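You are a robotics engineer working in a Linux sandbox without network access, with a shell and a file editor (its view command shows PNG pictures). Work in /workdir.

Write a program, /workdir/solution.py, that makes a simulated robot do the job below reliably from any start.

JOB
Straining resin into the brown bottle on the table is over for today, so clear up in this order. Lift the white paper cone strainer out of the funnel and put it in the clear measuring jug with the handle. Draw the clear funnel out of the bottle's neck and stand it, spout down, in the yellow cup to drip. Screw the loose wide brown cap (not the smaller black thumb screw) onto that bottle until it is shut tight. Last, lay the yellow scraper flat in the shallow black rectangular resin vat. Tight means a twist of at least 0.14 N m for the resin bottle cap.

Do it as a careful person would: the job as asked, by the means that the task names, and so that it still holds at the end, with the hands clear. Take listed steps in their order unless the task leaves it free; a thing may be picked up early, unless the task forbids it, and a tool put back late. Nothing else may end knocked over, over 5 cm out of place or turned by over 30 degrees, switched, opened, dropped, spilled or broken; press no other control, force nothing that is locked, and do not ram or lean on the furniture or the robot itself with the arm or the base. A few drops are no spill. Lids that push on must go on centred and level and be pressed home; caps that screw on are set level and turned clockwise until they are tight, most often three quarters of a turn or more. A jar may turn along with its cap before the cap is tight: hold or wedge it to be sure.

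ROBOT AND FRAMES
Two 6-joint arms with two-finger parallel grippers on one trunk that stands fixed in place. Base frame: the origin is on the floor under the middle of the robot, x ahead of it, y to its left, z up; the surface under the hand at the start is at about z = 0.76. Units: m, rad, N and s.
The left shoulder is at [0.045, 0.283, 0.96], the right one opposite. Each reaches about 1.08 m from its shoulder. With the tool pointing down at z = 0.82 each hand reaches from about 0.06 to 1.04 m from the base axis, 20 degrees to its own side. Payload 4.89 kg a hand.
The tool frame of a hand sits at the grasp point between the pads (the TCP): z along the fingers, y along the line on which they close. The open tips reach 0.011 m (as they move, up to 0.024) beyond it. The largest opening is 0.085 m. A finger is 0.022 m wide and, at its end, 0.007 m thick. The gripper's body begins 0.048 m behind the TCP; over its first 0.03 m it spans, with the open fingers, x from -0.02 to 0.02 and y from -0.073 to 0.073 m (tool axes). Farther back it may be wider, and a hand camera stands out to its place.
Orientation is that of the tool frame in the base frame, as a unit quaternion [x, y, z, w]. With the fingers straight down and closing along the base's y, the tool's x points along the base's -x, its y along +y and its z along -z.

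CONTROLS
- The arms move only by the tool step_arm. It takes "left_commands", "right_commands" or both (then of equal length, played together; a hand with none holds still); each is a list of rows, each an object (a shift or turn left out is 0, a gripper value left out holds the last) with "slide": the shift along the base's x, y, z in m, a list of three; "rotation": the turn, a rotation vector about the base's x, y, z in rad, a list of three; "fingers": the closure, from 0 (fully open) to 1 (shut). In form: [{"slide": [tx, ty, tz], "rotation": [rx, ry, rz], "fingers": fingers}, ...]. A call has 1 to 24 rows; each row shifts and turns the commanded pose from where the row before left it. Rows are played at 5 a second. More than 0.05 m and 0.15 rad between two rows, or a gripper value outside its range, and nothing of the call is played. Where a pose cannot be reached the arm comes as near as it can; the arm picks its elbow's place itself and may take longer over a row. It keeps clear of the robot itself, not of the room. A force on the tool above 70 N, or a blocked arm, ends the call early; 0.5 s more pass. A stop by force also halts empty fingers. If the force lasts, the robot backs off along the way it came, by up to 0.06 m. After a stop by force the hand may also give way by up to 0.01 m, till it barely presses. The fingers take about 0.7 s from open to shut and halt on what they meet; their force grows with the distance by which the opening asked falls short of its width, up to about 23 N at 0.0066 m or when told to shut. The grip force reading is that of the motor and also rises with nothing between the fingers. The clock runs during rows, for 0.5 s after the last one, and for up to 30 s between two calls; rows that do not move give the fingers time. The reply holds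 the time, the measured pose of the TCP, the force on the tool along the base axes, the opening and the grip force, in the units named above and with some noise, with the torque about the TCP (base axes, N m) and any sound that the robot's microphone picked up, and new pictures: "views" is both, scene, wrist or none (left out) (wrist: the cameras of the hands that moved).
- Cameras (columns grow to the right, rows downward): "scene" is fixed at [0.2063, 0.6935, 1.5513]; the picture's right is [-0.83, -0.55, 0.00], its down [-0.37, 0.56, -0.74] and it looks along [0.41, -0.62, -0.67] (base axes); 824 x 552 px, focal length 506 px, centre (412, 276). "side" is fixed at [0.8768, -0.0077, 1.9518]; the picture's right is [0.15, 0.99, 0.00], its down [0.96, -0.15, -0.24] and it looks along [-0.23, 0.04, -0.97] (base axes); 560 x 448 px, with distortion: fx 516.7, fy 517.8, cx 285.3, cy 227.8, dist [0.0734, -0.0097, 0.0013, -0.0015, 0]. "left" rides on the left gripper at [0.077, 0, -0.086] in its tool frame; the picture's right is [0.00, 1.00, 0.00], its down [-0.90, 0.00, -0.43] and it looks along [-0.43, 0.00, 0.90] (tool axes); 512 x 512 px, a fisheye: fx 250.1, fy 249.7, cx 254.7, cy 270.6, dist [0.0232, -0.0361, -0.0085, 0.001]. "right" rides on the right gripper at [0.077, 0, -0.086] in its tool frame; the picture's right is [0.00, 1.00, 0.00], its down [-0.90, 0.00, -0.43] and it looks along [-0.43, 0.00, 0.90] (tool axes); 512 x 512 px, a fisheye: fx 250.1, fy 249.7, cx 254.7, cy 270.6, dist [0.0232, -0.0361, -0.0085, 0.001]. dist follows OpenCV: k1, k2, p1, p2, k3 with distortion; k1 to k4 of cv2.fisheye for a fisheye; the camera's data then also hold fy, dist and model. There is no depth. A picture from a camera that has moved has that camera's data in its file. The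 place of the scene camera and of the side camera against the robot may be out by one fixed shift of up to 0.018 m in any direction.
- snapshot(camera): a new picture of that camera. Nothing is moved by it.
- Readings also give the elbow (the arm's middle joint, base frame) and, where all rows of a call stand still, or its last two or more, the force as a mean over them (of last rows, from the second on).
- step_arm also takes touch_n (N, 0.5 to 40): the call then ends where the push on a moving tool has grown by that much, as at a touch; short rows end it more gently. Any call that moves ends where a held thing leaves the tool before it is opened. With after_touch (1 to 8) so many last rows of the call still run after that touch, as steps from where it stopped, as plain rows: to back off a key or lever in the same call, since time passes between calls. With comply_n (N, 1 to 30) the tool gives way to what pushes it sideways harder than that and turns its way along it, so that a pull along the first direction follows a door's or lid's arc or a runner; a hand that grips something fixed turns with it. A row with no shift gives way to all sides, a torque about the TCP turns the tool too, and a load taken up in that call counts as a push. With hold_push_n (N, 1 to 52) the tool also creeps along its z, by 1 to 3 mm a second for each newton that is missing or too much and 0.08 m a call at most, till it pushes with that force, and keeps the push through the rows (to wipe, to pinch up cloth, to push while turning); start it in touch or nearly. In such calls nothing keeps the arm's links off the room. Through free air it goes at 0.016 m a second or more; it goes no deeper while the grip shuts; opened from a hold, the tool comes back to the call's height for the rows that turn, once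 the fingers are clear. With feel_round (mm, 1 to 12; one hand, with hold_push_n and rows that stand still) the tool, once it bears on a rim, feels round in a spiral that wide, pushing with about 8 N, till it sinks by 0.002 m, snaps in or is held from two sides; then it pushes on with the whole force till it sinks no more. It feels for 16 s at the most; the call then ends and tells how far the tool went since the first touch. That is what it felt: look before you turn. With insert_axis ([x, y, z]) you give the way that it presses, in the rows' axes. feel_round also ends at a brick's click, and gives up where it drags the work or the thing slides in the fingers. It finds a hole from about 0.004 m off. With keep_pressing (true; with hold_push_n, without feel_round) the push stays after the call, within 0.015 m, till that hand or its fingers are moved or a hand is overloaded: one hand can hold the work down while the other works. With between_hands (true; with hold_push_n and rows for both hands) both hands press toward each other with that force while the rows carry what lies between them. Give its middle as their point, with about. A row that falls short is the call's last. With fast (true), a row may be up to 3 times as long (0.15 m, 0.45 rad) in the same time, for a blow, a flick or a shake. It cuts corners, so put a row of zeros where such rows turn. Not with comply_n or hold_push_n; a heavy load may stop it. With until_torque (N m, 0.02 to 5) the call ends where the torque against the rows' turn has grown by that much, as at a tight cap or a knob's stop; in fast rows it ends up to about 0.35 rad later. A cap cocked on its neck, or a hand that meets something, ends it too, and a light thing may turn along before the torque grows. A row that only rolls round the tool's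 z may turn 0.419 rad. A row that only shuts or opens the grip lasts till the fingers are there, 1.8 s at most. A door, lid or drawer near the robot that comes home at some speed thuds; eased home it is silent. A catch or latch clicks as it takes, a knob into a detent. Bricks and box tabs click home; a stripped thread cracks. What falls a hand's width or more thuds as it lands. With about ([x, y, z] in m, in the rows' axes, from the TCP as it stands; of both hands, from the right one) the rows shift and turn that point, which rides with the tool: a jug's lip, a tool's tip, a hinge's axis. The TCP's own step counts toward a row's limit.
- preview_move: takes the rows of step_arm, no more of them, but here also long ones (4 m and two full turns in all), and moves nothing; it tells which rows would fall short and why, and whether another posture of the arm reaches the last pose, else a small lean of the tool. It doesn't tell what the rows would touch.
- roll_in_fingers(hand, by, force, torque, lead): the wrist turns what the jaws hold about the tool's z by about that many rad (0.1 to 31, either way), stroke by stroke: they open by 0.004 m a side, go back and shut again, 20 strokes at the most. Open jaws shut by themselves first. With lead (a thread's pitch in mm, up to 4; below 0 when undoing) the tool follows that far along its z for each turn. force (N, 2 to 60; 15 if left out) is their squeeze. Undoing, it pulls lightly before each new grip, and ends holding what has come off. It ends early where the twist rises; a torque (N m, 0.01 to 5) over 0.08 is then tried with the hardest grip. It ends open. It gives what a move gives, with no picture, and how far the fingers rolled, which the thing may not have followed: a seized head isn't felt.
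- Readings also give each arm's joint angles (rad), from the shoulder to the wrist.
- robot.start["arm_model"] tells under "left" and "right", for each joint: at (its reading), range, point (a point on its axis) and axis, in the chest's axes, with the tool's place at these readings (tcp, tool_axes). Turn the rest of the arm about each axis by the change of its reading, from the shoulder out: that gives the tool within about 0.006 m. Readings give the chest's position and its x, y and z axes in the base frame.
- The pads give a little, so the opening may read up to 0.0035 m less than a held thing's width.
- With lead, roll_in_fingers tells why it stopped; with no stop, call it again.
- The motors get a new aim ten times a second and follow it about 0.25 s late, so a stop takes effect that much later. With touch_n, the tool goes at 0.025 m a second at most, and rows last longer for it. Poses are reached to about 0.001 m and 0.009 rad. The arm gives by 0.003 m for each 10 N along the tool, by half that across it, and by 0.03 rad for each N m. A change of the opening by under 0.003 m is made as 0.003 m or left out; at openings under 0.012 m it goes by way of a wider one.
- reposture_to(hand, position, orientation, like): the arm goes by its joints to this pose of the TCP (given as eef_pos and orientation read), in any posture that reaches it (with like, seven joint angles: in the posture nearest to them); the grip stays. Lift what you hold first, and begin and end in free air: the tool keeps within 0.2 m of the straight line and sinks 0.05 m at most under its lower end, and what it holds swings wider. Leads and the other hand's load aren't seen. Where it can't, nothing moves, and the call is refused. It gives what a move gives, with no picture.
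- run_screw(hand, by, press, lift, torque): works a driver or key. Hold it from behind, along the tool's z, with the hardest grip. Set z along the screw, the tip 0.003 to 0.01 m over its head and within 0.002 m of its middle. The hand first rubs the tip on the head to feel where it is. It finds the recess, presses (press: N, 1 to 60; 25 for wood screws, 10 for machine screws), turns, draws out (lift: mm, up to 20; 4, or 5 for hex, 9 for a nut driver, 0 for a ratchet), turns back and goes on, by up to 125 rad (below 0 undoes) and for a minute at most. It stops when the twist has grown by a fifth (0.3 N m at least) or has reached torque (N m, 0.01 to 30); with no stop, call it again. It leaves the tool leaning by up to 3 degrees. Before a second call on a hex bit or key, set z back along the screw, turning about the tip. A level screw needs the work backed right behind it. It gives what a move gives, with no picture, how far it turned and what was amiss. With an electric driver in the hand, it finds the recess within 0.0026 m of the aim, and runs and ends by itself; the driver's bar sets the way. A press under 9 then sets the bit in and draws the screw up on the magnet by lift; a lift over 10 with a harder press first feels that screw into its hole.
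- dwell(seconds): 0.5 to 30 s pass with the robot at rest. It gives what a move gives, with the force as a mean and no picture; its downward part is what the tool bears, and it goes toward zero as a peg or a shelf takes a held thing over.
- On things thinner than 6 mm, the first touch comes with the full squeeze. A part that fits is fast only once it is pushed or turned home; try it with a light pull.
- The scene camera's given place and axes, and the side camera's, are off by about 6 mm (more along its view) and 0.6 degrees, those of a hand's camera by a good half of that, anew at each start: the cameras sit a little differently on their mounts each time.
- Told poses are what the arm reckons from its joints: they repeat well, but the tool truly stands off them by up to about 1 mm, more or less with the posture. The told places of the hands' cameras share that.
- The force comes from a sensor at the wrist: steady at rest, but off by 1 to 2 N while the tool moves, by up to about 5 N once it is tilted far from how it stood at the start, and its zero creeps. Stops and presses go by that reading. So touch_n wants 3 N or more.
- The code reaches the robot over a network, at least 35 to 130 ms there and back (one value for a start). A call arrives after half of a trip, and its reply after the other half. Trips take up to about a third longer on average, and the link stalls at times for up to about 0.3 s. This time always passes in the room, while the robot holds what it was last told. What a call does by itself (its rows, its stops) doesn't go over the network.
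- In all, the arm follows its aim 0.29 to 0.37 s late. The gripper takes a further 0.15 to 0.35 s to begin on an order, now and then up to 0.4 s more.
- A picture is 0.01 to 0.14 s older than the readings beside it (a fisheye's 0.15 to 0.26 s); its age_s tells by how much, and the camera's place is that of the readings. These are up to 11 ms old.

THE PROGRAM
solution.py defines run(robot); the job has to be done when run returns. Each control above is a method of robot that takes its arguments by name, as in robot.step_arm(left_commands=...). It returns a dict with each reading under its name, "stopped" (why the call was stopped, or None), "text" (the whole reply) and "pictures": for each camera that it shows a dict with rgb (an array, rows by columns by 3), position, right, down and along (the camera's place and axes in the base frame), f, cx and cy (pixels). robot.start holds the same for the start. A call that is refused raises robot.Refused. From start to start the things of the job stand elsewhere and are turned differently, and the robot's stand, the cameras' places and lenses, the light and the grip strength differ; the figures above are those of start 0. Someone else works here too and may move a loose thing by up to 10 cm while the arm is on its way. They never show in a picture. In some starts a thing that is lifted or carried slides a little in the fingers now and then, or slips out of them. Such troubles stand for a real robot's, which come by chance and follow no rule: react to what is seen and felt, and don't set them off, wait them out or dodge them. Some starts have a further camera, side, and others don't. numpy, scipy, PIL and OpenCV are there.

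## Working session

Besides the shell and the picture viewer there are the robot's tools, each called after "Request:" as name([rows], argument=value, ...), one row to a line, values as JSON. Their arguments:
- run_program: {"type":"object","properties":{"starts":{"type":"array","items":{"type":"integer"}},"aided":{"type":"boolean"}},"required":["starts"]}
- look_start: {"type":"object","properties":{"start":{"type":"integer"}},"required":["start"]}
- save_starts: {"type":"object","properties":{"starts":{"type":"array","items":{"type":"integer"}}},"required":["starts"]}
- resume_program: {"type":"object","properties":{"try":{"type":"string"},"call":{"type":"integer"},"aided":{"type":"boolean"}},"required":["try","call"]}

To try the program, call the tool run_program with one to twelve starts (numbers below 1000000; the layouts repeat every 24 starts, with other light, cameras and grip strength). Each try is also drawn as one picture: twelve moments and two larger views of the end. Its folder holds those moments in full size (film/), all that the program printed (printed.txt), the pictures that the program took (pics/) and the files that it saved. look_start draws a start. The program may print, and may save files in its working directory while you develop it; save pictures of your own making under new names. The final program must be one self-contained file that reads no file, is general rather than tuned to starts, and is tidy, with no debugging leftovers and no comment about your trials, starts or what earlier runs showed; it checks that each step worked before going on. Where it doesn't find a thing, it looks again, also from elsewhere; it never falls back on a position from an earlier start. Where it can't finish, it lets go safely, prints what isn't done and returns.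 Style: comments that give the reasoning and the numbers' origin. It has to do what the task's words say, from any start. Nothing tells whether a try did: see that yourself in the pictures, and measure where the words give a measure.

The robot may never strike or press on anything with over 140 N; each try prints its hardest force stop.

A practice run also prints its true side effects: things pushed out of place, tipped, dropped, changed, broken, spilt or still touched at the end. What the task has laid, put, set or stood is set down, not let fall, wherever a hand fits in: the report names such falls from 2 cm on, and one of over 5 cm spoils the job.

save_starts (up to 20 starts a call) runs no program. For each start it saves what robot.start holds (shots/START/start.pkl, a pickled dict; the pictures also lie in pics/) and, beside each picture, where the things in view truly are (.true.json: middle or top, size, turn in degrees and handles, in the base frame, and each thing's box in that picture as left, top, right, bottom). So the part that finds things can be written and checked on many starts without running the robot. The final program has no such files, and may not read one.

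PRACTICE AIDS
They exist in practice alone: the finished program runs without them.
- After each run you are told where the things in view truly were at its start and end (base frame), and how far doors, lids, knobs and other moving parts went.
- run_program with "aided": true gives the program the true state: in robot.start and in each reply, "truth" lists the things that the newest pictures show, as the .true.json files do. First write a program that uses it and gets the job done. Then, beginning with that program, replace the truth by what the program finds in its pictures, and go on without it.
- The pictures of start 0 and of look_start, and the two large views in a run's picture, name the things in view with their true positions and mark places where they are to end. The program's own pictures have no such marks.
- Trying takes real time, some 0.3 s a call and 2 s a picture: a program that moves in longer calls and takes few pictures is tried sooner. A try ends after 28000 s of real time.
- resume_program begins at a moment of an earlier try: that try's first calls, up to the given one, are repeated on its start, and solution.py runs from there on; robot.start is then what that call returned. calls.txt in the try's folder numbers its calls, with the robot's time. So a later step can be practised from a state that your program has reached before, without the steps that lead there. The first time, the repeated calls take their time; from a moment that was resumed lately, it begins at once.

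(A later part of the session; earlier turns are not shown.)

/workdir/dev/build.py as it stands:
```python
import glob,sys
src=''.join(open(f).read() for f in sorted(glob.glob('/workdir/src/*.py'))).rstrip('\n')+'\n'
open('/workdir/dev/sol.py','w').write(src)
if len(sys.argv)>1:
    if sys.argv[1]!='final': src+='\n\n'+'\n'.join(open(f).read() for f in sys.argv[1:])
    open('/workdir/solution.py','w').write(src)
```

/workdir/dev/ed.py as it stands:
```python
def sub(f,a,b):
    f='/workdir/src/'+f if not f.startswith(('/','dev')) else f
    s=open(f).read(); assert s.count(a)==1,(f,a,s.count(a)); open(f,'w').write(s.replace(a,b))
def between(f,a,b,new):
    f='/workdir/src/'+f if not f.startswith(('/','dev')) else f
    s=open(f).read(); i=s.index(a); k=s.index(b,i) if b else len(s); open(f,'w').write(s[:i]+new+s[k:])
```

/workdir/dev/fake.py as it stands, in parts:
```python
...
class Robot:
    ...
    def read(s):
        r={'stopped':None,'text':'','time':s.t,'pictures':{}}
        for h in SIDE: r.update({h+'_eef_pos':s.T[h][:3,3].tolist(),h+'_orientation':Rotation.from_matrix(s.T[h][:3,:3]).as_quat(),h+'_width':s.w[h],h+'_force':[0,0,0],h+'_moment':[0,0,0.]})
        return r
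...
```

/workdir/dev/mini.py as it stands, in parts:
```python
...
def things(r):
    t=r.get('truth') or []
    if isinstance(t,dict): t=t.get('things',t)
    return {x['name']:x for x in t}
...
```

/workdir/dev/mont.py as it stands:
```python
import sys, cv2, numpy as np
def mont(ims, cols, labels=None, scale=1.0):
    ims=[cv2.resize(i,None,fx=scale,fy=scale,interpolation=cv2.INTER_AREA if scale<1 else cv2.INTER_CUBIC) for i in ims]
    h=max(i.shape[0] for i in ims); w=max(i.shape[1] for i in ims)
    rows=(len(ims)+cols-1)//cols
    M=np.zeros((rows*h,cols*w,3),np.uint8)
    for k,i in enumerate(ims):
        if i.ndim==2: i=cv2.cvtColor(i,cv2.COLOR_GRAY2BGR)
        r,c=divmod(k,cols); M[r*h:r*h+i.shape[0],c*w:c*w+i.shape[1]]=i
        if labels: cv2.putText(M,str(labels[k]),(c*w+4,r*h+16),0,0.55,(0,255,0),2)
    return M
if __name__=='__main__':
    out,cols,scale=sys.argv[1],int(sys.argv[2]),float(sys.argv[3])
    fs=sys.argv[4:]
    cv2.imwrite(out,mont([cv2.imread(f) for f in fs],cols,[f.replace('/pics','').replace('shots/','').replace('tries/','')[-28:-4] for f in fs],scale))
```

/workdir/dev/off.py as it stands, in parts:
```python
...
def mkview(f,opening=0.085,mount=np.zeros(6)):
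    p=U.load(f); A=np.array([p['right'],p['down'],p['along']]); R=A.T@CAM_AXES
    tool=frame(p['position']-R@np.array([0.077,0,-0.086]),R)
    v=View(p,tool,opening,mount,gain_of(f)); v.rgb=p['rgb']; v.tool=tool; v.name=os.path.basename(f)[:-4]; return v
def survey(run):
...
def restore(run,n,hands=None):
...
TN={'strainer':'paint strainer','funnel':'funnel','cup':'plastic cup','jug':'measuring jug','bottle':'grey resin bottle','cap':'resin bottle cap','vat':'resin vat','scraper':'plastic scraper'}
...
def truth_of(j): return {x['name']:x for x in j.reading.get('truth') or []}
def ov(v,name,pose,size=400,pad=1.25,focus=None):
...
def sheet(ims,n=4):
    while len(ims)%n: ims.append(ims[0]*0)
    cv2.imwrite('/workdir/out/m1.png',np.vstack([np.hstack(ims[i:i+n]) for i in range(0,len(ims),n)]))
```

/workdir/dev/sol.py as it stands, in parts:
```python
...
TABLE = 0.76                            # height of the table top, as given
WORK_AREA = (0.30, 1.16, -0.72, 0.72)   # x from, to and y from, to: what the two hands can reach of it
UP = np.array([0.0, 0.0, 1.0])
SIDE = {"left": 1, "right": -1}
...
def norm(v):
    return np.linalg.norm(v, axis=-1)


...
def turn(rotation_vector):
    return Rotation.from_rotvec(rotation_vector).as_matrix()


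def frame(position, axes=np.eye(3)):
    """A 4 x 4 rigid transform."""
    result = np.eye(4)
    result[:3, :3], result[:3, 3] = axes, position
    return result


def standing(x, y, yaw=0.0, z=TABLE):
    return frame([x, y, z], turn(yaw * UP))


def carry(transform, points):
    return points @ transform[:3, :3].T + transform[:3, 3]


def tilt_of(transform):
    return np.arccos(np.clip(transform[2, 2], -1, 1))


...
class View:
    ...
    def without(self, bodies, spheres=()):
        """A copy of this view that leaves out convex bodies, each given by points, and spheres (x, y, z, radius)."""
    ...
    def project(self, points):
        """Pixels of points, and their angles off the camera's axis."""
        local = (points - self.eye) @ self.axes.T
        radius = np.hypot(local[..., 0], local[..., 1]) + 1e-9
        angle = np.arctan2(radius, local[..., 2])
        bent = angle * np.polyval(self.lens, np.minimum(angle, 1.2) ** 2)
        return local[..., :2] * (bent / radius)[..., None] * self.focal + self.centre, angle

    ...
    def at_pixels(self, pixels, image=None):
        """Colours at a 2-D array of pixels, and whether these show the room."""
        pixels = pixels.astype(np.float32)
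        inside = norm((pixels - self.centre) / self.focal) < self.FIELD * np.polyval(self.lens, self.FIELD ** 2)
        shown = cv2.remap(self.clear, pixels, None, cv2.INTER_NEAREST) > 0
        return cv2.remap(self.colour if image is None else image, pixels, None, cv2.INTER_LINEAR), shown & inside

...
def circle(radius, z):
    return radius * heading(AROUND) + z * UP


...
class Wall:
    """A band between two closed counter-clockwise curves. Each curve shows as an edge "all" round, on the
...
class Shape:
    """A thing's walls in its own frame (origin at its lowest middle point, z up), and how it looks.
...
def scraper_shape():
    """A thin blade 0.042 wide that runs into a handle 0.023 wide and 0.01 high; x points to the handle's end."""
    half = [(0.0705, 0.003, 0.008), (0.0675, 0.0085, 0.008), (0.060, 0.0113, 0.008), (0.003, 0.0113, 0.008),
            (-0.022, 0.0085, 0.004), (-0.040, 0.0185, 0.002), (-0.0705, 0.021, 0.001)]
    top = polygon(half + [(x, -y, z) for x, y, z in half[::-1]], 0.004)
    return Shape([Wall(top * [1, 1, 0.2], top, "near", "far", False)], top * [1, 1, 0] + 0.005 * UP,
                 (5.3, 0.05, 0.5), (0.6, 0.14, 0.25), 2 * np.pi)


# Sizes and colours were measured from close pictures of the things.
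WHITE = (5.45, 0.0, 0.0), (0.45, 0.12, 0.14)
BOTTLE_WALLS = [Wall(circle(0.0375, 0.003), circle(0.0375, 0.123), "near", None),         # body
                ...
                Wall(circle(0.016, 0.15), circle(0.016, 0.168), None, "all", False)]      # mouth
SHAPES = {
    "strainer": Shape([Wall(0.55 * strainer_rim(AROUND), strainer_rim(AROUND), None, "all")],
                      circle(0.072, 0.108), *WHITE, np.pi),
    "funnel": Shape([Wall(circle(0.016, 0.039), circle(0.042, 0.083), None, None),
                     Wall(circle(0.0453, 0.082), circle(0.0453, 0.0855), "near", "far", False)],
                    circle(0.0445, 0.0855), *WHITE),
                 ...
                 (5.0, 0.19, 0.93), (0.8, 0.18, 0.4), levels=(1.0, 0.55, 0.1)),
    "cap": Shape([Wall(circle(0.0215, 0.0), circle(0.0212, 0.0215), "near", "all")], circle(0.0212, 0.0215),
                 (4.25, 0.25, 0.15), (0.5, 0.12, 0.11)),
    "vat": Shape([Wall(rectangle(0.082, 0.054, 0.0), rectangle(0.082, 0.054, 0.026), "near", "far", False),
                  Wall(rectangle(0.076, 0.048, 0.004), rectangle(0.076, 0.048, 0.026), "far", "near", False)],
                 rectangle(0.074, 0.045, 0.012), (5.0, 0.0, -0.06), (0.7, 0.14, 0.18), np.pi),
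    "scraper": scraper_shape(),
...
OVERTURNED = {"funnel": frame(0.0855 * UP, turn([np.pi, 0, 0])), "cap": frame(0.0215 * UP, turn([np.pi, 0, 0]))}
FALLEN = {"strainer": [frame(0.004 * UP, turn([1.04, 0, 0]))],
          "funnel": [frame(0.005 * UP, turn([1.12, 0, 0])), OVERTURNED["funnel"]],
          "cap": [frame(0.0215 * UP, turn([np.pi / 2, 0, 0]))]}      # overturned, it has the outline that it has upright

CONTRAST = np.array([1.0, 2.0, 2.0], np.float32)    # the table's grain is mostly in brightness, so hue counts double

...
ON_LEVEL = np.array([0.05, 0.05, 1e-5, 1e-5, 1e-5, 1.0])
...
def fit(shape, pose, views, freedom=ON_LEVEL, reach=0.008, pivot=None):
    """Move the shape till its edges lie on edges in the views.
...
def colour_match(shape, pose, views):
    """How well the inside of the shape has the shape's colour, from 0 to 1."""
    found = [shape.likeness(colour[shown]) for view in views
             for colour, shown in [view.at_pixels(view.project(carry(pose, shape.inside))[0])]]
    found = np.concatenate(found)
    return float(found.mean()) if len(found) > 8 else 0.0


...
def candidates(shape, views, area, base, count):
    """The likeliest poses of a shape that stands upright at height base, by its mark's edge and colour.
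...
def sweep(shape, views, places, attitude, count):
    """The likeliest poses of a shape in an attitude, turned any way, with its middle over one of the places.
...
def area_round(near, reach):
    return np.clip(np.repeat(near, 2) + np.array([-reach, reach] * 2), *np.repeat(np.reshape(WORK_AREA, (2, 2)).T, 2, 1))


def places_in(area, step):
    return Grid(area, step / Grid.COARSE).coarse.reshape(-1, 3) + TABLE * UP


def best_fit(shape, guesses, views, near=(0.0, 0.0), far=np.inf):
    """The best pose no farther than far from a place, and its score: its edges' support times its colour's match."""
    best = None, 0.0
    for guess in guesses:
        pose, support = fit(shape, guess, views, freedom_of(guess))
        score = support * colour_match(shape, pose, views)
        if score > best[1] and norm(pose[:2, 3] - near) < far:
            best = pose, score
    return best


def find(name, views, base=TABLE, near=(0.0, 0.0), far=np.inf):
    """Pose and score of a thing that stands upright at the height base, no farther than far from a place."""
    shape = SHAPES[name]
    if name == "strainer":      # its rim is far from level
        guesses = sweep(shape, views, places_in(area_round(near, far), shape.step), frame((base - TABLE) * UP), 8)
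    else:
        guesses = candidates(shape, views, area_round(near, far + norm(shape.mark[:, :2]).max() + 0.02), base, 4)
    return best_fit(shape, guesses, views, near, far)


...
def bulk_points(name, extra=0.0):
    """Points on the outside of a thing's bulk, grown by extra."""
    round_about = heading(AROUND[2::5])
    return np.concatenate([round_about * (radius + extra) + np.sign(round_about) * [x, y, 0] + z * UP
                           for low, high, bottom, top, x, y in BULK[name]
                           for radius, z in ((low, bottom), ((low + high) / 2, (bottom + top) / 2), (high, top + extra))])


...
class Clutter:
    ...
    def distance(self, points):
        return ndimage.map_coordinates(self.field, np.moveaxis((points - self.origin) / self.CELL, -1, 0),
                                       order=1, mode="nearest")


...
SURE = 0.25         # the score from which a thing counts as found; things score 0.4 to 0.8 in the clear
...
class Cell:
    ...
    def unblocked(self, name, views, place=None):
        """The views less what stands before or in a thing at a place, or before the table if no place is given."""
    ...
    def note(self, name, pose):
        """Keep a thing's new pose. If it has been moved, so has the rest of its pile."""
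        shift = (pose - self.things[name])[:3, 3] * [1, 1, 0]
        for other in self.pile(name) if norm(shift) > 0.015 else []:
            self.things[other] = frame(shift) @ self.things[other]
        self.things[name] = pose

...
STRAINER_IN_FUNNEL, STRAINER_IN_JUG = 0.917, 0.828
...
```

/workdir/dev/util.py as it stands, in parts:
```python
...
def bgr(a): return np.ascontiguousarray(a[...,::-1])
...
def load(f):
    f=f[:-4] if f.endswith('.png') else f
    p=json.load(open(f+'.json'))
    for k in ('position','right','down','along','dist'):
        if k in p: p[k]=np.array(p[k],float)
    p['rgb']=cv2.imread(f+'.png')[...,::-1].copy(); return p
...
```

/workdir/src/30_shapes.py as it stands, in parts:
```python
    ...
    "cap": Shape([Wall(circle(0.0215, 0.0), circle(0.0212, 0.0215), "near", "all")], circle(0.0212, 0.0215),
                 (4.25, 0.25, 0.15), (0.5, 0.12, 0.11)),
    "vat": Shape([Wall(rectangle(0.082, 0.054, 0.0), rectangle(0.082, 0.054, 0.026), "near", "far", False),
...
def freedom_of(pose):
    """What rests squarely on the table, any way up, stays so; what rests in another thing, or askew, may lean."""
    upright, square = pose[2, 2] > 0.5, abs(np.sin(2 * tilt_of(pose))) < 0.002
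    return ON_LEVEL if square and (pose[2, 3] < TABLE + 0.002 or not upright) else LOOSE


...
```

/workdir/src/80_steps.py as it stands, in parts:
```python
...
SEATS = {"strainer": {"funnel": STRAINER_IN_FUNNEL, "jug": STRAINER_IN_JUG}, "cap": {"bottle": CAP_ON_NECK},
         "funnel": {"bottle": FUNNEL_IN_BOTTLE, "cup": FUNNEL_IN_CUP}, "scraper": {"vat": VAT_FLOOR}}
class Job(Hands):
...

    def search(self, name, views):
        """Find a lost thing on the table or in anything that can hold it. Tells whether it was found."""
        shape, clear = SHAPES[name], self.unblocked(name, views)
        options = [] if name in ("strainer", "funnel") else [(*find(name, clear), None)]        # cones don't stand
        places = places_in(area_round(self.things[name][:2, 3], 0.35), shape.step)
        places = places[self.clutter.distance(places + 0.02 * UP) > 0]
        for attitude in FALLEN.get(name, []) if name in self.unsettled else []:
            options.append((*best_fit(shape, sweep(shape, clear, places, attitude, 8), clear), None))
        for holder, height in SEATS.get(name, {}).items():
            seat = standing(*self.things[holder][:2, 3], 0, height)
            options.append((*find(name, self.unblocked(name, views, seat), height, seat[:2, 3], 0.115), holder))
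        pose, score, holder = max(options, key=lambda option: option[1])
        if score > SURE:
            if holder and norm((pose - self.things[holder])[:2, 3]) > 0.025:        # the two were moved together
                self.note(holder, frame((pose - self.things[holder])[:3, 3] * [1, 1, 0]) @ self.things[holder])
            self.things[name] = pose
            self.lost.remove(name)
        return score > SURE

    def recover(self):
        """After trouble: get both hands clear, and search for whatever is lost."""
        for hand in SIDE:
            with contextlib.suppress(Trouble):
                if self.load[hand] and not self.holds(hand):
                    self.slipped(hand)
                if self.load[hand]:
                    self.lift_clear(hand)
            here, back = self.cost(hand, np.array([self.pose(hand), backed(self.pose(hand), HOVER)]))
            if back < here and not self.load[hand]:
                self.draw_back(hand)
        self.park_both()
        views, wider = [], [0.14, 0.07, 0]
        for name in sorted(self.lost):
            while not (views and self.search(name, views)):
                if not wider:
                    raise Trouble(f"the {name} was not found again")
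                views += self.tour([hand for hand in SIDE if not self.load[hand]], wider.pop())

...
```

```bash
cd /workdir && cat >> dev/off.py <<'E'
def tour_views(run,n,count=5):
    "the job at call n and the views of the last picture calls"
    S=pickle.load(open(f'/workdir/runs/{run}/state.pkl','rb')); V=[]
    for k in [k for k in sorted(S) if k<=n][-count:]: j,W=restore(run,k); V+=W
    return j,V
E
cat > /tmp/t.py <<'E'
exec(open('/workdir/dev/off.py').read())
ims=[]; sh=SHAPES['cap']
for run,n,xy in (('027_start19',116,(0.867,-0.043)),('027_start21',174,None),('027_start21',135,(0.633,-0.33))):
    j,V=tour_views(run,n); j.lost={'cap'}; C=j.unblocked('cap',V)
    if xy is None: xy=j.things['cap'][:2,3]; print(xy); p,s=find('cap',C,TABLE,xy,0.35); print(p[:3,3],s); xy=p[:2,3]
    p,s=fit(sh,standing(*xy),C); print(run,p[:3,3].round(3),s,colour_match(sh,p,C))
    row=[]
    for v in C:
        c,shown=v.at_pixels(v.project(carry(p,sh.inside))[0])
        if shown.sum()>20:
            print('  ',v.hand,'d %.2f'%norm(v.eye-p[:3,3]),np.median(c[shown],0).round(2),round(fit(sh,p,[v],ON_LEVEL*1e-3)[1],2)); row.append(ov(v,'cap',p,200,2.0))
    ims+=(row+[row[0]*0]*8)[:8]
sheet(ims,8)
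E
python /tmp/t.py
```

```text
027_start19 [ 0.865 -0.034  0.76 ] 0.8204751014709473 0.24271567165851593
   left d 0.77 [3.84 0.12 0.04] 0.85
   left d 0.67 [4.   0.1  0.04] 0.87
   right d 0.65 [4.02 0.1  0.02] 0.82
   left d 0.61 [3.97 0.08 0.03] 0.76
   right d 0.58 [4.05 0.09 0.01] 0.87
   left d 0.57 [4.   0.09 0.04] 0.83
   right d 0.56 [4.17 0.1  0.03] 0.76
[ 0.62579179 -0.19782583]
[ 0.3268157  -0.23880989  0.76      ] 0.08967653740621273
027_start21 [ 0.327 -0.239  0.76 ] 0.21339578926563263 0.43504565954208374
   right d 0.51 [4.18 0.1  0.12] 0.3
   right d 0.51 [4.56 0.17 0.25] 0.13
027_start21 [ 0.633 -0.33   0.76 ] 0.7472795844078064 0.3659037947654724
   left d 0.85 [3.88 0.1  0.17] 0.72
   right d 0.46 [4.24 0.11 0.08] 0.77
   left d 0.93 [4.09 0.15 0.21] 0.83
   right d 0.48 [4.54 0.15 0.09] 0.83
   left d 0.67 [3.74 0.09 0.02] 0.76
   right d 0.48 [3.85 0.11 0.08] 0.68
   right d 0.50 [3.98 0.1  0.07] 0.64
```

View /workdir/out/m1.png

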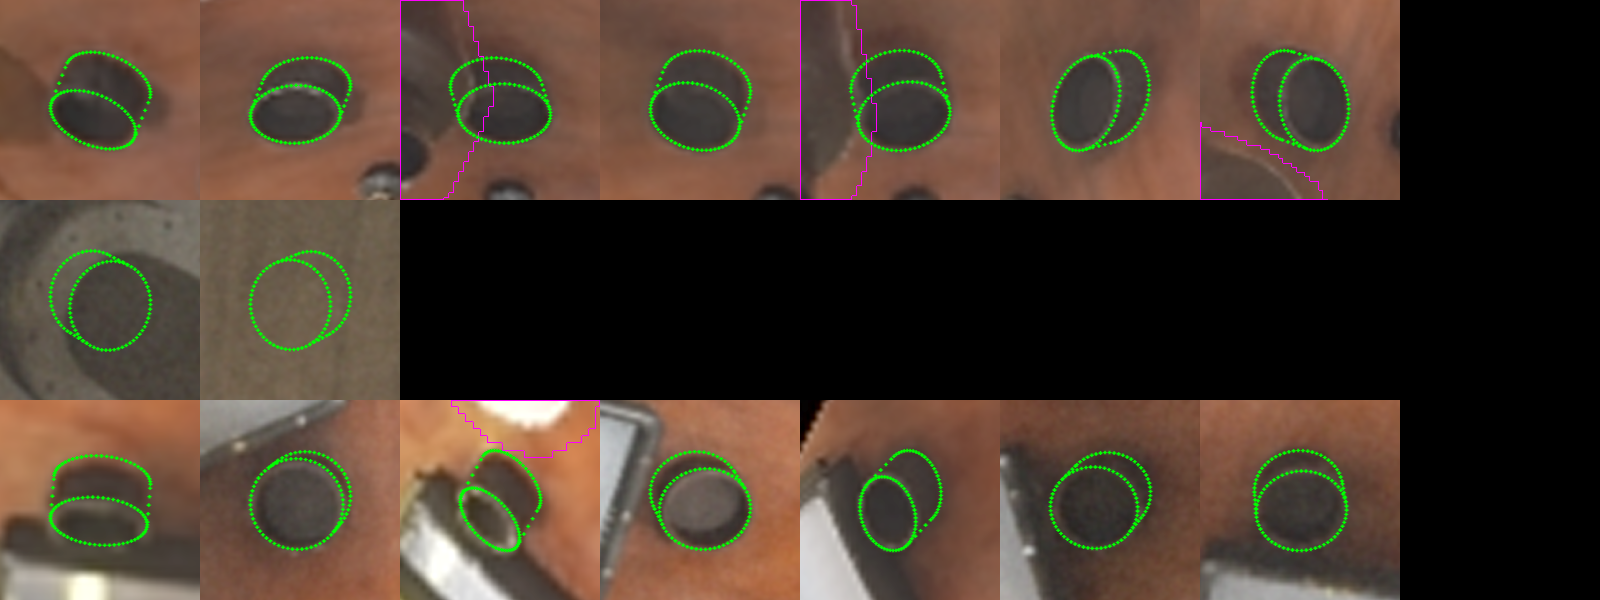

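```bash
cd /workdir && cat > /tmp/e.py <<'E'
exec(open('/workdir/dev/ed.py').read())
sub('30_shapes.py','''                 (4.25, 0.25, 0.15), (0.5, 0.12, 0.11)),''','''                 (4.1, 0.18, 0.11), (0.55, 0.14, 0.13)),       # between its brown top and its greyer inside''')
E
python /tmp/e.py
cat > /tmp/t.py <<'E'
exec(open('/workdir/dev/off.py').read())
runs={}
for f in sorted(glob.glob('runs/0[12]*/survey.pkl')):
    r=f.split('/')[1]
    if len(glob.glob(f'runs/{r}/pics/00[0-6]_left.png'))>=6 and os.path.exists(f'runs/{r}/pics/000_scene.png') and r[:3]>='020' and r[:3] not in ('023','024','025','026'): runs[r.split('start')[1]]=r
part=int(sys.argv[1])
for s,r in list(runs.items())[part::2]:
    sv=pickle.load(open(f'runs/{r}/survey.pkl','rb'))
    V=[mkview(f,0.085,sv[3][h]) for h in SIDE for f in sorted(glob.glob(f'runs/{r}/pics/*_{h}.png'))[:6]]
    out=[]
    for n in ("strainer", "cup", "jug", "vat", "scraper", "cap"):
        sh=SHAPES[n]; W=[v.without([carry(p,bulk_points(o)) for o,p in sv[0].items() if o in ("strainer", "funnel", "bottle", "cup") and o!=n and n!='strainer']) for v in V]
        p,su=fit(sh,sv[0][n],W,freedom_of(sv[0][n])); c=colour_match(sh,p,W)
        H=[v.without([carry(p,bulk_points(n,0.01))]) for v in W]
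        q,f=find(n,H,STRAINER_IN_FUNNEL if n=='strainer' else TABLE) if n!='strainer' else (None,0)
        out.append(f'{n[:3]} {su:.2f}*{c:.2f}={su*c:.2f} f{f:.2f}')
    print(s.rjust(2),' | '.join(out),flush=True)
E
python /tmp/t.py 0 > /tmp/a0 & sleep 2; python /tmp/t.py 1 > /tmp/a1; wait; cat /tmp/a0 /tmp/a1; tail -3 runs/027_start21/log.txt | cut -c1-200; ls runs/027_start21
```

```text
 2 str 0.76*0.94=0.71 f0.00 | cup 0.84*0.70=0.59 f0.05 | jug 0.72*0.62=0.44 f0.11 | vat 0.80*0.69=0.55 f0.15 | scr 0.95*0.53=0.50 f0.29 | cap 0.81*0.41=0.33 f0.33
 5 str 0.73*0.96=0.70 f0.00 | cup 0.82*0.80=0.66 f0.04 | jug 0.63*0.81=0.51 f0.23 | vat 0.75*0.85=0.64 f0.20 | scr 0.97*0.77=0.74 f0.27 | cap 0.81*0.71=0.57 f0.31
 7 str 0.75*0.91=0.68 f0.00 | cup 0.83*0.75=0.62 f0.04 | jug 0.61*0.84=0.51 f0.09 | vat 0.75*0.83=0.62 f0.23 | scr 0.97*0.72=0.70 f0.23 | cap 0.81*0.68=0.55 f0.29
11 str 0.79*0.91=0.72 f0.00 | cup 0.80*0.78=0.63 f0.06 | jug 0.59*0.85=0.51 f0.12 | vat 0.81*0.88=0.71 f0.23 | scr 0.96*0.52=0.50 f0.17 | cap 0.82*0.71=0.58 f0.28
 4 str 0.66*0.94=0.62 f0.00 | cup 0.76*0.64=0.48 f0.04 | jug 0.64*0.77=0.49 f0.16 | vat 0.77*0.89=0.69 f0.23 | scr 0.97*0.80=0.77 f0.14 | cap 0.81*0.66=0.53 f0.27
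 9 str 0.75*0.77=0.58 f0.00 | cup 0.78*0.71=0.56 f0.12 | jug 0.65*0.79=0.52 f0.13 | vat 0.77*0.73=0.57 f0.20 | scr 0.96*0.63=0.60 f0.28 | cap 0.78*0.56=0.43 f0.30
17 str 0.70*0.83=0.58 f0.00 | cup 0.82*0.68=0.56 f0.10 | jug 0.71*0.84=0.60 f0.11 | vat 0.75*0.85=0.64 f0.25 | scr 0.97*0.69=0.67 f0.15 | cap 0.83*0.58=0.48 f0.43
19 str 0.73*0.81=0.59 f0.00 | cup 0.85*0.66=0.57 f0.07 | jug 0.71*0.74=0.52 f0.12 | vat 0.80*0.80=0.64 f0.24 | scr 0.91*0.58=0.53 f0.28 | cap 0.79*0.85=0.67 f0.23
22 str 0.77*0.85=0.65 f0.00 | cup 0.83*0.61=0.51 f0.11 | jug 0.67*0.75=0.50 f0.12 | vat 0.78*0.72=0.56 f0.22 | scr 0.97*0.63=0.61 f0.22 | cap 0.80*0.55=0.44 f0.33
 3 str 0.64*0.99=0.64 f0.00 | cup 0.84*0.68=0.57 f0.09 | jug 0.59*0.68=0.40 f0.19 | vat 0.80*0.83=0.66 f0.24 | scr 0.96*0.61=0.58 f0.16 | cap 0.84*0.70=0.59 f0.28
 6 str 0.76*0.94=0.72 f0.00 | cup 0.84*0.71=0.60 f0.04 | jug 0.59*0.85=0.50 f0.16 | vat 0.75*0.85=0.63 f0.21 | scr 0.96*0.84=0.81 f0.18 | cap 0.81*0.63=0.51 f0.28
10 str 0.78*0.76=0.60 f0.00 | cup 0.89*0.72=0.64 f0.07 | jug 0.63*0.81=0.51 f0.13 | vat 0.80*0.82=0.66 f0.22 | scr 0.98*0.83=0.81 f0.24 | cap 0.81*0.69=0.56 f0.34
12 str 0.75*0.82=0.62 f0.00 | cup 0.89*0.67=0.59 f0.08 | jug 0.70*0.76=0.53 f0.12 | vat 0.79*0.81=0.65 f0.24 | scr 0.97*0.73=0.71 f0.26 | cap 0.83*0.75=0.63 f0.26
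 8 str 0.72*0.94=0.68 f0.00 | cup 0.83*0.72=0.60 f0.04 | jug 0.65*0.74=0.49 f0.09 | vat 0.79*0.91=0.72 f0.23 | scr 0.97*0.81=0.78 f0.30 | cap 0.80*0.60=0.48 f0.36
13 str 0.73*0.92=0.67 f0.00 | cup 0.88*0.68=0.60 f0.04 | jug 0.64*0.88=0.57 f0.18 | vat 0.78*0.82=0.64 f0.23 | scr 0.96*0.80=0.77 f0.29 | cap 0.83*0.59=0.49 f0.30
18 str 0.75*0.97=0.72 f0.00 | cup 0.87*0.57=0.50 f0.04 | jug 0.66*0.77=0.51 f0.13 | vat 0.80*0.89=0.71 f0.23 | scr 0.97*0.63=0.61 f0.17 | cap 0.84*0.70=0.59 f0.33
21 str 0.76*0.87=0.66 f0.00 | cup 0.92*0.69=0.63 f0.09 | jug 0.66*0.78=0.52 f0.16 | vat 0.84*0.74=0.63 f0.22 | scr 0.98*0.72=0.70 f0.21 | cap 0.86*0.37=0.32 f0.31
#181 plan_pick (cap) RAISED Trouble('no hand can get at the cap')
#181 move (cap) RAISED Trouble('no hand can get at the cap')
#181 close_bottle () RAISED Trouble('no hand can get at the cap')
calls.txt
film
film.png
log.txt
pics
printed.txt
solution.py
state.pkl
survey.pkl
```

```bash
cd /workdir && cat > /tmp/sv.py <<'E'
exec(open('/workdir/dev/off.py').read())
runs={}
for f in sorted(glob.glob('runs/0[12]*/survey.pkl')):
    r=f.split('/')[1]
    if len(glob.glob(f'runs/{r}/pics/00[0-6]_left.png'))>=6 and os.path.exists(f'runs/{r}/pics/000_scene.png') and r[:3]>='020' and r[:3] not in ('023','024','025','026'): runs[r.split('start')[1]]=r
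def loadrun(r):
    sv=pickle.load(open(f'runs/{r}/survey.pkl','rb'))
    V=[mkview(f,0.085,sv[3][h]) for h in SIDE for f in sorted(glob.glob(f'runs/{r}/pics/*_{h}.png'))[:6]]
    return sv,V
def clearof(sv,V,n): return [v.without([carry(p,bulk_points(o)) for o,p in sv[0].items() if o in ("strainer", "funnel", "bottle", "cup") and o!=n and n!='strainer']) for v in V]
E
cat > /tmp/t.py <<'E'
exec(open('/tmp/sv.py').read())
C={}; np.set_printoptions(precision=2,suppress=True,linewidth=200)
for s,r in runs.items():
    sv,V=loadrun(r)
    for n in ("strainer", "cup", "jug", "vat", "scraper", "cap"):
        sh=SHAPES[n]; W=clearof(sv,V,n); p=sv[0][n]
        c=np.concatenate([col[sho] for v in W for col,sho in [v.at_pixels(v.project(carry(p,sh.inside))[0])]]); C.setdefault(n,[]).append(c)
    H=[v.without([carry(p,bulk_points(n,0.01))]) for v in W]; o=[]
    for g in candidates(sh,H,area_round((0,0),np.inf),TABLE,4):
        q,su=fit(sh,g,H); o.append(f'{(q-p)[:2,3]} {su:.2f}*{colour_match(sh,q,H):.2f}')
    print(s,np.median(c,0),*o)
for n in C:
    A=np.concatenate(C[n]); M=np.array([np.median(c,0) for c in C[n]])
    print(n,'now',SHAPES[n].colour,SHAPES[n].spread,'med',np.median(A,0),'sd',A.std(0),'range',M.min(0),M.max(0))
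E
python /tmp/t.py
```

```text
2 [4.4  0.29 0.21] [ 0.23 -0.34] 0.49*0.67 [0.01 0.27] 0.30*0.86 [ 0.2  -0.28] 0.34*0.88 [ 0.27 -0.31] 0.39*0.80
3 [4.51 0.23 0.13] [ 0.2  -0.31] 0.34*0.80 [ 0.23 -0.35] 0.46*0.60 [0.05 0.08] 0.35*0.36 [0.03 0.36] 0.40*0.41
5 [4.38 0.26 0.15] [0.03 0.36] 0.41*0.76 [ 0.2  -0.31] 0.33*0.82 [ 0.23 -0.35] 0.40*0.58 [ 0.25 -0.27] 0.28*0.80
6 [4.5  0.25 0.14] [0.03 0.36] 0.35*0.48 [ 0.2  -0.31] 0.37*0.70 [0.1  0.27] 0.37*0.76 [0.15 0.2 ] 0.33*0.52
7 [4.43 0.26 0.13] [ 0.2 -0.3] 0.31*0.75 [0.03 0.36] 0.34*0.47 [ 0.23 -0.29] 0.36*0.79 [ 0.22 -0.35] 0.40*0.42
10 [4.39 0.23 0.15] [0.1  0.27] 0.45*0.76 [ 0.22 -0.35] 0.40*0.53 [ 0.2  -0.28] 0.33*0.77 [ 0.2  -0.32] 0.33*0.71
11 [4.34 0.24 0.14] [ 0.22 -0.35] 0.39*0.60 [ 0.2  -0.28] 0.34*0.82 [0.03 0.36] 0.36*0.42 [ 0.25 -0.27] 0.29*0.87
12 [4.42 0.22 0.15] [ 0.2  -0.31] 0.36*0.71 [ 0.22 -0.35] 0.43*0.50 [ 0.2  -0.28] 0.35*0.73 [0.01 0.29] 0.33*0.57
4 [4.48 0.24 0.13] [ 0.2  -0.32] 0.37*0.73 [0.03 0.36] 0.37*0.46 [0.04 0.08] 0.36*0.41 [ 0.23 -0.35] 0.46*0.52
8 [4.46 0.27 0.15] [0.03 0.36] 0.42*0.55 [ 0.2  -0.31] 0.31*0.86 [ 0.23 -0.35] 0.48*0.65 [ 0.23 -0.32] 0.49*0.73
9 [4.43 0.25 0.19] [0.03 0.36] 0.45*0.65 [ 0.23 -0.35] 0.47*0.59 [ 0.2  -0.29] 0.30*0.83 [ 0.27 -0.27] 0.28*0.87
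13 [4.46 0.27 0.16] [ 0.19 -0.31] 0.36*0.83 [0.03 0.36] 0.40*0.53 [ 0.23 -0.35] 0.48*0.61 [0.02 0.26] 0.40*0.38
17 [4.49 0.26 0.16] [0.03 0.36] 0.41*0.61 [ 0.23 -0.35] 0.47*0.65 [ 0.2  -0.32] 0.37*0.84 [ 0.23 -0.32] 0.54*0.79
18 [4.32 0.25 0.14] [ 0.22 -0.35] 0.43*0.67 [0.1  0.27] 0.45*0.73 [ 0.2  -0.32] 0.34*0.86 [ 0.27 -0.31] 0.36*0.74
19 [4.32 0.19 0.14] [0.05 0.07] 0.30*0.53 [ 0.23 -0.35] 0.49*0.47 [ 0.2  -0.29] 0.32*0.72 [ 0.25 -0.27] 0.28*0.77
21 [4.52 0.3  0.21] [0.03 0.36] 0.47*0.64 [ 0.2  -0.29] 0.35*0.85 [ 0.23 -0.35] 0.49*0.64 [0.21 0.27] 0.37*0.71
22 [4.36 0.27 0.2 ] [ 0.23 -0.35] 0.49*0.64 [ 0.2  -0.32] 0.36*0.84 [ 0.21 -0.28] 0.33*0.83 [0.1  0.27] 0.45*0.74
strainer now [5.45 0.   0.  ] [0.45 0.12 0.14] med [ 5.6 -0.   0. ] sd [0.13 0.02 0.02] range [ 5.29 -0.01 -0.01] [5.77 0.02 0.  ]
cup now [5.   0.19 0.93] [0.8  0.18 0.4 ] med [4.96 0.22 0.85] sd [0.29 0.12 0.21] range [4.76 0.12 0.78] [5.14 0.28 0.89]
jug now [4.9  0.21 0.13] [0.5  0.16 0.13] med [4.98 0.2  0.13] sd [0.15 0.08 0.05] range [4.93 0.09 0.07] [5.05 0.28 0.19]
vat now [ 5.    0.   -0.06] [0.7  0.14 0.18] med [ 5.31 -0.01 -0.03] sd [0.22 0.04 0.04] range [ 5.14 -0.05 -0.06] [5.52 0.03 0.02]
scraper now [5.3  0.05 0.5 ] [0.6  0.14 0.25] med [5.4  0.05 0.4 ] sd [0.2  0.07 0.14] range [5.17 0.01 0.24] [5.63 0.2  0.62]
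cap now [4.1  0.18 0.11] [0.55 0.14 0.13] med [4.43 0.25 0.15] sd [0.13 0.04 0.04] range [4.32 0.19 0.13] [4.52 0.3  0.21]
```

```bash
cd /workdir && cat > /tmp/e.py <<'E'
exec(open('/workdir/dev/ed.py').read())
between('30_shapes.py','''    "cap": Shape([Wall(circle(0.0215, 0.0)''','''    "vat": Shape''','''    "cap": Shape(CAP_WALLS, circle(0.0212, 0.0215), (4.35, 0.25, 0.15), (0.5, 0.12, 0.11)),
''')
sub('30_shapes.py','''SHAPES = {
''','''CAP_WALLS = [Wall(circle(0.0215, 0.0), circle(0.0212, 0.0215), "near", "all")]
SHAPES = {
''')
sub('30_shapes.py','WHITE = (5.45, 0.0, 0.0)','WHITE = (5.5, 0.0, 0.0)')
sub('30_shapes.py','(5.0, 0.0, -0.06), (0.7, 0.14, 0.18)','(5.15, 0.0, -0.04), (0.7, 0.14, 0.18)')
sub('30_shapes.py','(5.3, 0.05, 0.5), (0.6, 0.14, 0.25)','(5.3, 0.05, 0.45), (0.6, 0.14, 0.25)')
sub('30_shapes.py','''          "cap": [frame(0.0215 * UP, turn([np.pi / 2, 0, 0]))]}      # overturned, it has the outline that it has upright
''','''          "cap": [frame(0.0215 * UP, turn([np.pi / 2, 0, 0]))]}
OPEN_CAP = Shape(CAP_WALLS, circle(0.0212, 0.0215), (4.0, 0.11, 0.06), (0.5, 0.1, 0.1))    # overturned: its grey inside
''')
between('30_shapes.py','def best_fit(','def find(','''def rated(shape, guesses, views):
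    """The guesses fitted to the views, each with a score: its edges' support times its colour's match."""
    fits = [fit(shape, guess, views, freedom_of(guess)) for guess in guesses]
    return [(pose, support * colour_match(shape, pose, views)) for pose, support in fits]


''')
sub('30_shapes.py','''    return best_fit(shape, guesses, views, near, far)
''','''    found = [(pose, score) for pose, score in rated(shape, guesses, views) if norm(pose[:2, 3] - near) < far]
    return max(found, key=lambda item: item[1], default=(None, 0.0))
''')
between('80_steps.py','    def search(','    def recover(','''    def on_table(self, name, views):
        """Poses in which a lost thing may lie on the table, with scores. After a fall it may lie any way up."""
        shape, fallen = SHAPES[name], name in self.unsettled
        guesses = [] if name in ("strainer", "funnel") else candidates(shape, views, WORK_AREA, TABLE, 6)   # cones topple
        places = places_in(area_round(self.things[name][:2, 3], 0.35), shape.step)
        for attitude in FALLEN.get(name, []) if fallen else []:
            guesses += sweep(shape, views, places[self.clutter.distance(places + 0.02 * UP) > 0], attitude, 8)
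        found = rated(shape, guesses, views)
        if fallen and name == "cap":
            found += [(pose @ OVERTURNED["cap"], score)
                      for pose, score in rated(OPEN_CAP, candidates(OPEN_CAP, views, WORK_AREA, TABLE, 6), views)]
        # Bits of the other things on the table can look alike, so a find among them counts half.
        return [(pose, score * (0.5 if self.clutter.distance(carry(pose, shape.points)).mean() < 0 else 1))
                for pose, score in found]

    def search(self, name, views, sure):
        """Look for a lost thing on the table and in anything that can hold it. Tells whether it scored sure."""
        options = [(pose, score, None) for pose, score in self.on_table(name, self.unblocked(name, views))]
        for holder, height in SEATS.get(name, {}).items():
            seat = standing(*self.things[holder][:2, 3], 0, height)
            options.append((*find(name, self.unblocked(name, views, seat), height, seat[:2, 3], 0.115), holder))
        pose, score, holder = max(options, key=lambda option: option[1], default=(None, 0, None))
        if score > sure:
            if holder and norm((pose - self.things[holder])[:2, 3]) > 0.025:        # the two were moved together
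                self.note(holder, frame((pose - self.things[holder])[:3, 3] * [1, 1, 0]) @ self.things[holder])
            self.things[name] = pose
            self.lost.remove(name)
        return score > sure

''')
sub('80_steps.py','''            while not (views and self.search(name, views)):''','''            while not (views and self.search(name, views, 1.8 * SURE if wider else SURE)):      # in doubt, look on''')
E
python /tmp/e.py; grep -n best_fit src/*.py dev/*.py | grep -v sol.py
cat > /tmp/t.py <<'E'
exec(open('/workdir/dev/off.py').read())
import re
cases=[]
for f in sorted(glob.glob('runs/02[2-7]*/log.txt')):
    for l in open(f):
        m=re.match(r'#(\d+) t\d+ search \((\w+)\) -> (\w+)',l)
        if m and os.path.exists(f.replace('log.txt','survey.pkl')): cases.append((f.split('/')[1],int(m[1]),m[2],m[3]))
cases=[c for c in cases if c[0]!='027_start19' or c[1]<120]
for run,n,name,res in cases[int(sys.argv[1])::2]:
    try: j,V=tour_views(run,n)
    except Exception as e: print(run,n,repr(e)); continue
    j.lost={name}; j.unsettled={name}; t=time.process_time()
    o=sorted(j.on_table(name,j.unblocked(name,V)),key=lambda x:-x[1]); d=[]
    for p,s in o:
        if all(norm(p[:2,3]-q[:2,3])>0.04 or abs(tilt_of(p)-tilt_of(q))>0.4 for q,_ in d): d.append((p,s))
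    T=truth_of(j).get(TN[name])
    print(run,n,name,res,T and (T['centre'],T['tilt']),' | '.join(f'{p[:2,3].round(3).tolist()} t{np.degrees(tilt_of(p)):.0f} {s:.2f}' for p,s in d[:3]),f'{time.process_time()-t:.0f}s',flush=True)
E
python /tmp/t.py 0 > /tmp/a0 2>&1 & sleep 2; python /tmp/t.py 1 > /tmp/a1 2>&1; wait; cat /tmp/a0 /tmp/a1 | sort | cut -c1-200
```

```text
022_start13 27 strainer True ([0.694, 0.236, 0.794], 61) [0.722, 0.189] t61 0.59 | [1.052, 0.081] t59 0.33 | [0.763, 0.218] t59 0.29 5s
022_start13 67 funnel True ([0.876, 0.047, 0.803], 180) [0.872, 0.047] t180 0.70 | [0.694, -0.251] t180 0.28 | [0.835, -0.017] t67 0.27 9s
022_start17 30 strainer True ([0.733, 0.057, 0.98], 10) [0.978, 0.006] t60 0.29 | [0.923, 0.115] t64 0.24 | [0.732, 0.296] t57 0.23 4s
022_start17 74 funnel True ([0.739, -0.021, 0.803], 180) [0.745, -0.021] t180 0.66 | [0.934, 0.115] t64 0.44 | [0.796, -0.003] t65 0.36 9s
022_start18 15 strainer True ([0.842, 0.046, 0.98], 0) [0.949, -0.749] t63 0.24 | [0.991, -0.547] t61 0.22 | [0.75, -0.251] t58 0.21 2s
022_start19 27 strainer True ([0.636, 0.234, 0.794], 61) [0.625, 0.287] t60 0.55 | [0.676, 0.277] t58 0.25 | [0.715, 0.26] t58 0.23 4s
022_start19 66 funnel True ([0.633, -0.008, 0.803], 180) [0.63, -0.006] t180 0.69 | [0.9, -0.283] t180 0.27 | [0.673, -0.035] t62 0.26 9s
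022_start19 76 funnel True ([0.633, -0.008, 0.803], 180) [0.63, -0.007] t180 0.71 | [0.936, 0.192] t63 0.36 | [0.9, -0.284] t180 0.27 9s
022_start21 27 strainer True ([0.703, -0.078, 0.98], 9) [0.641, -0.325] t59 0.23 | [0.975, 0.198] t57 0.20 | [0.719, -0.324] t59 0.18 5s
022_start21 70 funnel True ([0.773, 0.047, 0.803], 180) [0.776, 0.046] t180 0.63 | [0.973, 0.136] t62 0.44 | [0.783, 0.104] t67 0.39 9s
022_start22 127 cap True ([0.603, 0.043, 0.771], 180) [0.604, 0.043] t0 0.47 | [0.604, 0.043] t180 0.41 | [0.603, 0.051] t90 0.34 20s
022_start22 143 cap True None [0.604, 0.046] t0 0.46 | [0.604, 0.046] t180 0.39 | [0.603, 0.055] t90 0.33 20s
022_start22 160 cap True ([0.592, 0.049, 0.771], 0) [0.591, 0.049] t0 0.42 | [0.591, 0.058] t90 0.29 | [0.358, 0.262] t180 0.20 19s
022_start22 218 scraper True ([0.521, -0.4, 0.767], 0) [0.565, -0.412] t0 0.29 | [0.518, -0.4] t0 0.22 | [0.373, -0.476] t0 0.15 3s
022_start22 234 scraper True ([0.523, -0.4, 0.767], 0) [0.565, -0.411] t0 0.29 | [0.517, -0.398] t0 0.21 | [0.373, -0.478] t0 0.15 3s
022_start22 30 strainer True ([0.619, 0.12, 0.794], 61) [0.602, 0.17] t60 0.52 | [0.723, 0.111] t58 0.24 | [0.689, 0.144] t57 0.20 4s
022_start22 68 funnel True ([0.619, 0.069, 0.786], 65) [0.607, 0.104] t64 0.60 | [0.876, 0.182] t68 0.20 | [0.64, 0.058] t180 0.19 9s
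022_start22 85 funnel True ([0.471, 0.041, 0.783], 67) [0.508, 0.046] t66 0.46 | [0.493, -0.435] t65 0.25 | [0.485, -0.384] t180 0.23 7s
023_start10 27 strainer True ([0.703, 0.092, 0.795], 61) [0.724, 0.141] t60 0.50 | [0.79, 0.08] t59 0.19 | [0.752, 0.061] t60 0.16 4s
024_start13 70 funnel True ([0.876, 0.047, 0.803], 180) [0.872, 0.047] t180 0.62 | [0.641, -0.262] t64 0.30 | [0.766, -0.217] t65 0.30 7s
025_start13 70 funnel True ([0.876, 0.047, 0.803], 180) [0.871, 0.047] t180 0.64 | [0.738, -0.233] t59 0.30 | [0.643, -0.259] t60 0.28 6s
026_start22 130 cap True ([0.603, 0.043, 0.771], 180) [0.604, 0.043] t0 0.54 | [0.604, 0.043] t180 0.40 | [0.603, 0.05] t90 0.37 21s
027_start17 54 funnel True ([0.321, -0.148, 0.02], 66) [0.935, 0.118] t64 0.45 | [0.887, -0.399] t180 0.36 | [0.933, 0.063] t57 0.28 7s
027_start18 107 cap True None [0.781, -0.003] t180 0.58 | [0.781, -0.003] t0 0.28 | [0.784, -0.003] t90 0.25 21s
027_start18 124 cap True None [0.775, 0.008] t180 0.60 | [0.775, 0.008] t0 0.32 | [1.077, -0.404] t180 0.24 20s
027_start18 141 cap True ([0.693, 0.006, 0.782], 90) [0.687, 0.016] t90 0.46 | [1.077, -0.401] t180 0.26 | [0.985, 0.307] t0 0.19 23s
027_start18 199 scraper True ([0.668, -0.255, 0.765], 0) [0.669, -0.253] t0 0.58 3s
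027_start18 49 funnel True ([0.717, -0.236, 0.78], 66) [0.718, -0.274] t65 0.64 | [0.72, -0.222] t180 0.29 | [0.861, -0.172] t68 0.24 6s
027_start18 66 funnel True ([0.716, -0.222, 0.78], 66) [0.716, -0.26] t65 0.64 | [0.895, -0.292] t180 0.35 | [0.872, -0.173] t63 0.25 7s
027_start19 116 cap True None [0.865, -0.034] t180 0.71 | [0.86, -0.038] t90 0.32 | [0.979, 0.183] t0 0.26 23s
027_start19 49 funnel True ([0.601, -0.158, 0.782], 65) [0.59, -0.196] t65 0.68 | [0.901, -0.283] t180 0.28 | [0.913, -0.308] t63 0.21 7s
027_start19 66 funnel True ([0.619, -0.058, 0.803], 180) [0.616, -0.058] t180 0.72 | [0.901, -0.283] t180 0.27 | [0.662, -0.034] t59 0.24 7s
027_start21 135 cap True None [0.633, -0.33] t180 0.51 | [0.633, -0.33] t0 0.25 | [1.121, -0.432] t0 0.23 23s
027_start21 154 cap True ([0.632, -0.323, 0.771], 180) [0.631, -0.323] t180 0.52 | [0.631, -0.323] t0 0.25 | [0.507, -0.024] t90 0.24 21s
027_start21 174 cap False None [1.153, -0.454] t180 0.36 | [0.507, 0.002] t90 0.21 | [1.122, -0.444] t0 0.21 22s
027_start21 179 cap True None [1.153, -0.456] t180 0.34 | [1.125, -0.432] t0 0.25 | [0.508, -0.031] t90 0.19 22s
027_start21 78 funnel True ([0.651, -0.257, 0.78], 66) [0.611, -0.253] t65 0.45 | [0.781, 0.107] t67 0.41 | [0.734, -0.416] t180 0.35 8s
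027_start21 95 funnel True ([0.545, -0.259, 0.78], 66) [0.576, -0.234] t66 0.64 | [0.733, -0.416] t180 0.33 | [0.636, -0.424] t180 0.31 7s
```

```bash
cd /workdir && cat runs/027_start21/printed.txt | cut -c1-600 | head -20; cat > /tmp/t.py <<'E'
exec(open('/workdir/dev/off.py').read())
j,V=tour_views('027_start21',174)
ims=[cv2.resize(U.bgr(v.rgb),(500,500)) for v in V if v.hand=='right'][:5]+[cv2.resize(cv2.imread(sorted(glob.glob('runs/027_start21/film/*'))[-1]),(500,500))]
print(sorted(glob.glob('runs/027_start21/film/*'))[-3:],{n:p[:2,3].round(3).tolist() for n,p in j.things.items()})
sheet(ims,3)
E
python /tmp/t.py
```

```text
Not done, because no hand can get at the cap: screw the cap onto the bottle; lay the scraper in the vat; take the hands away
['runs/027_start21/film/09_349s.png', 'runs/027_start21/film/10_473s.png', 'runs/027_start21/film/11_568s.png'] {'lamp': [1.08, -0.243], 'lamp stand': [1.25, -0.243], 'strainer': [0.697, 0.24], 'funnel': [0.544, -0.037], 'bottle': [0.709, -0.074], 'cup': [0.543, -0.041], 'jug': [0.698, 0.239], 'vat': [0.682, -0.413], 'scraper': [0.923, -0.352], 'cap': [0.626, -0.198]}
```

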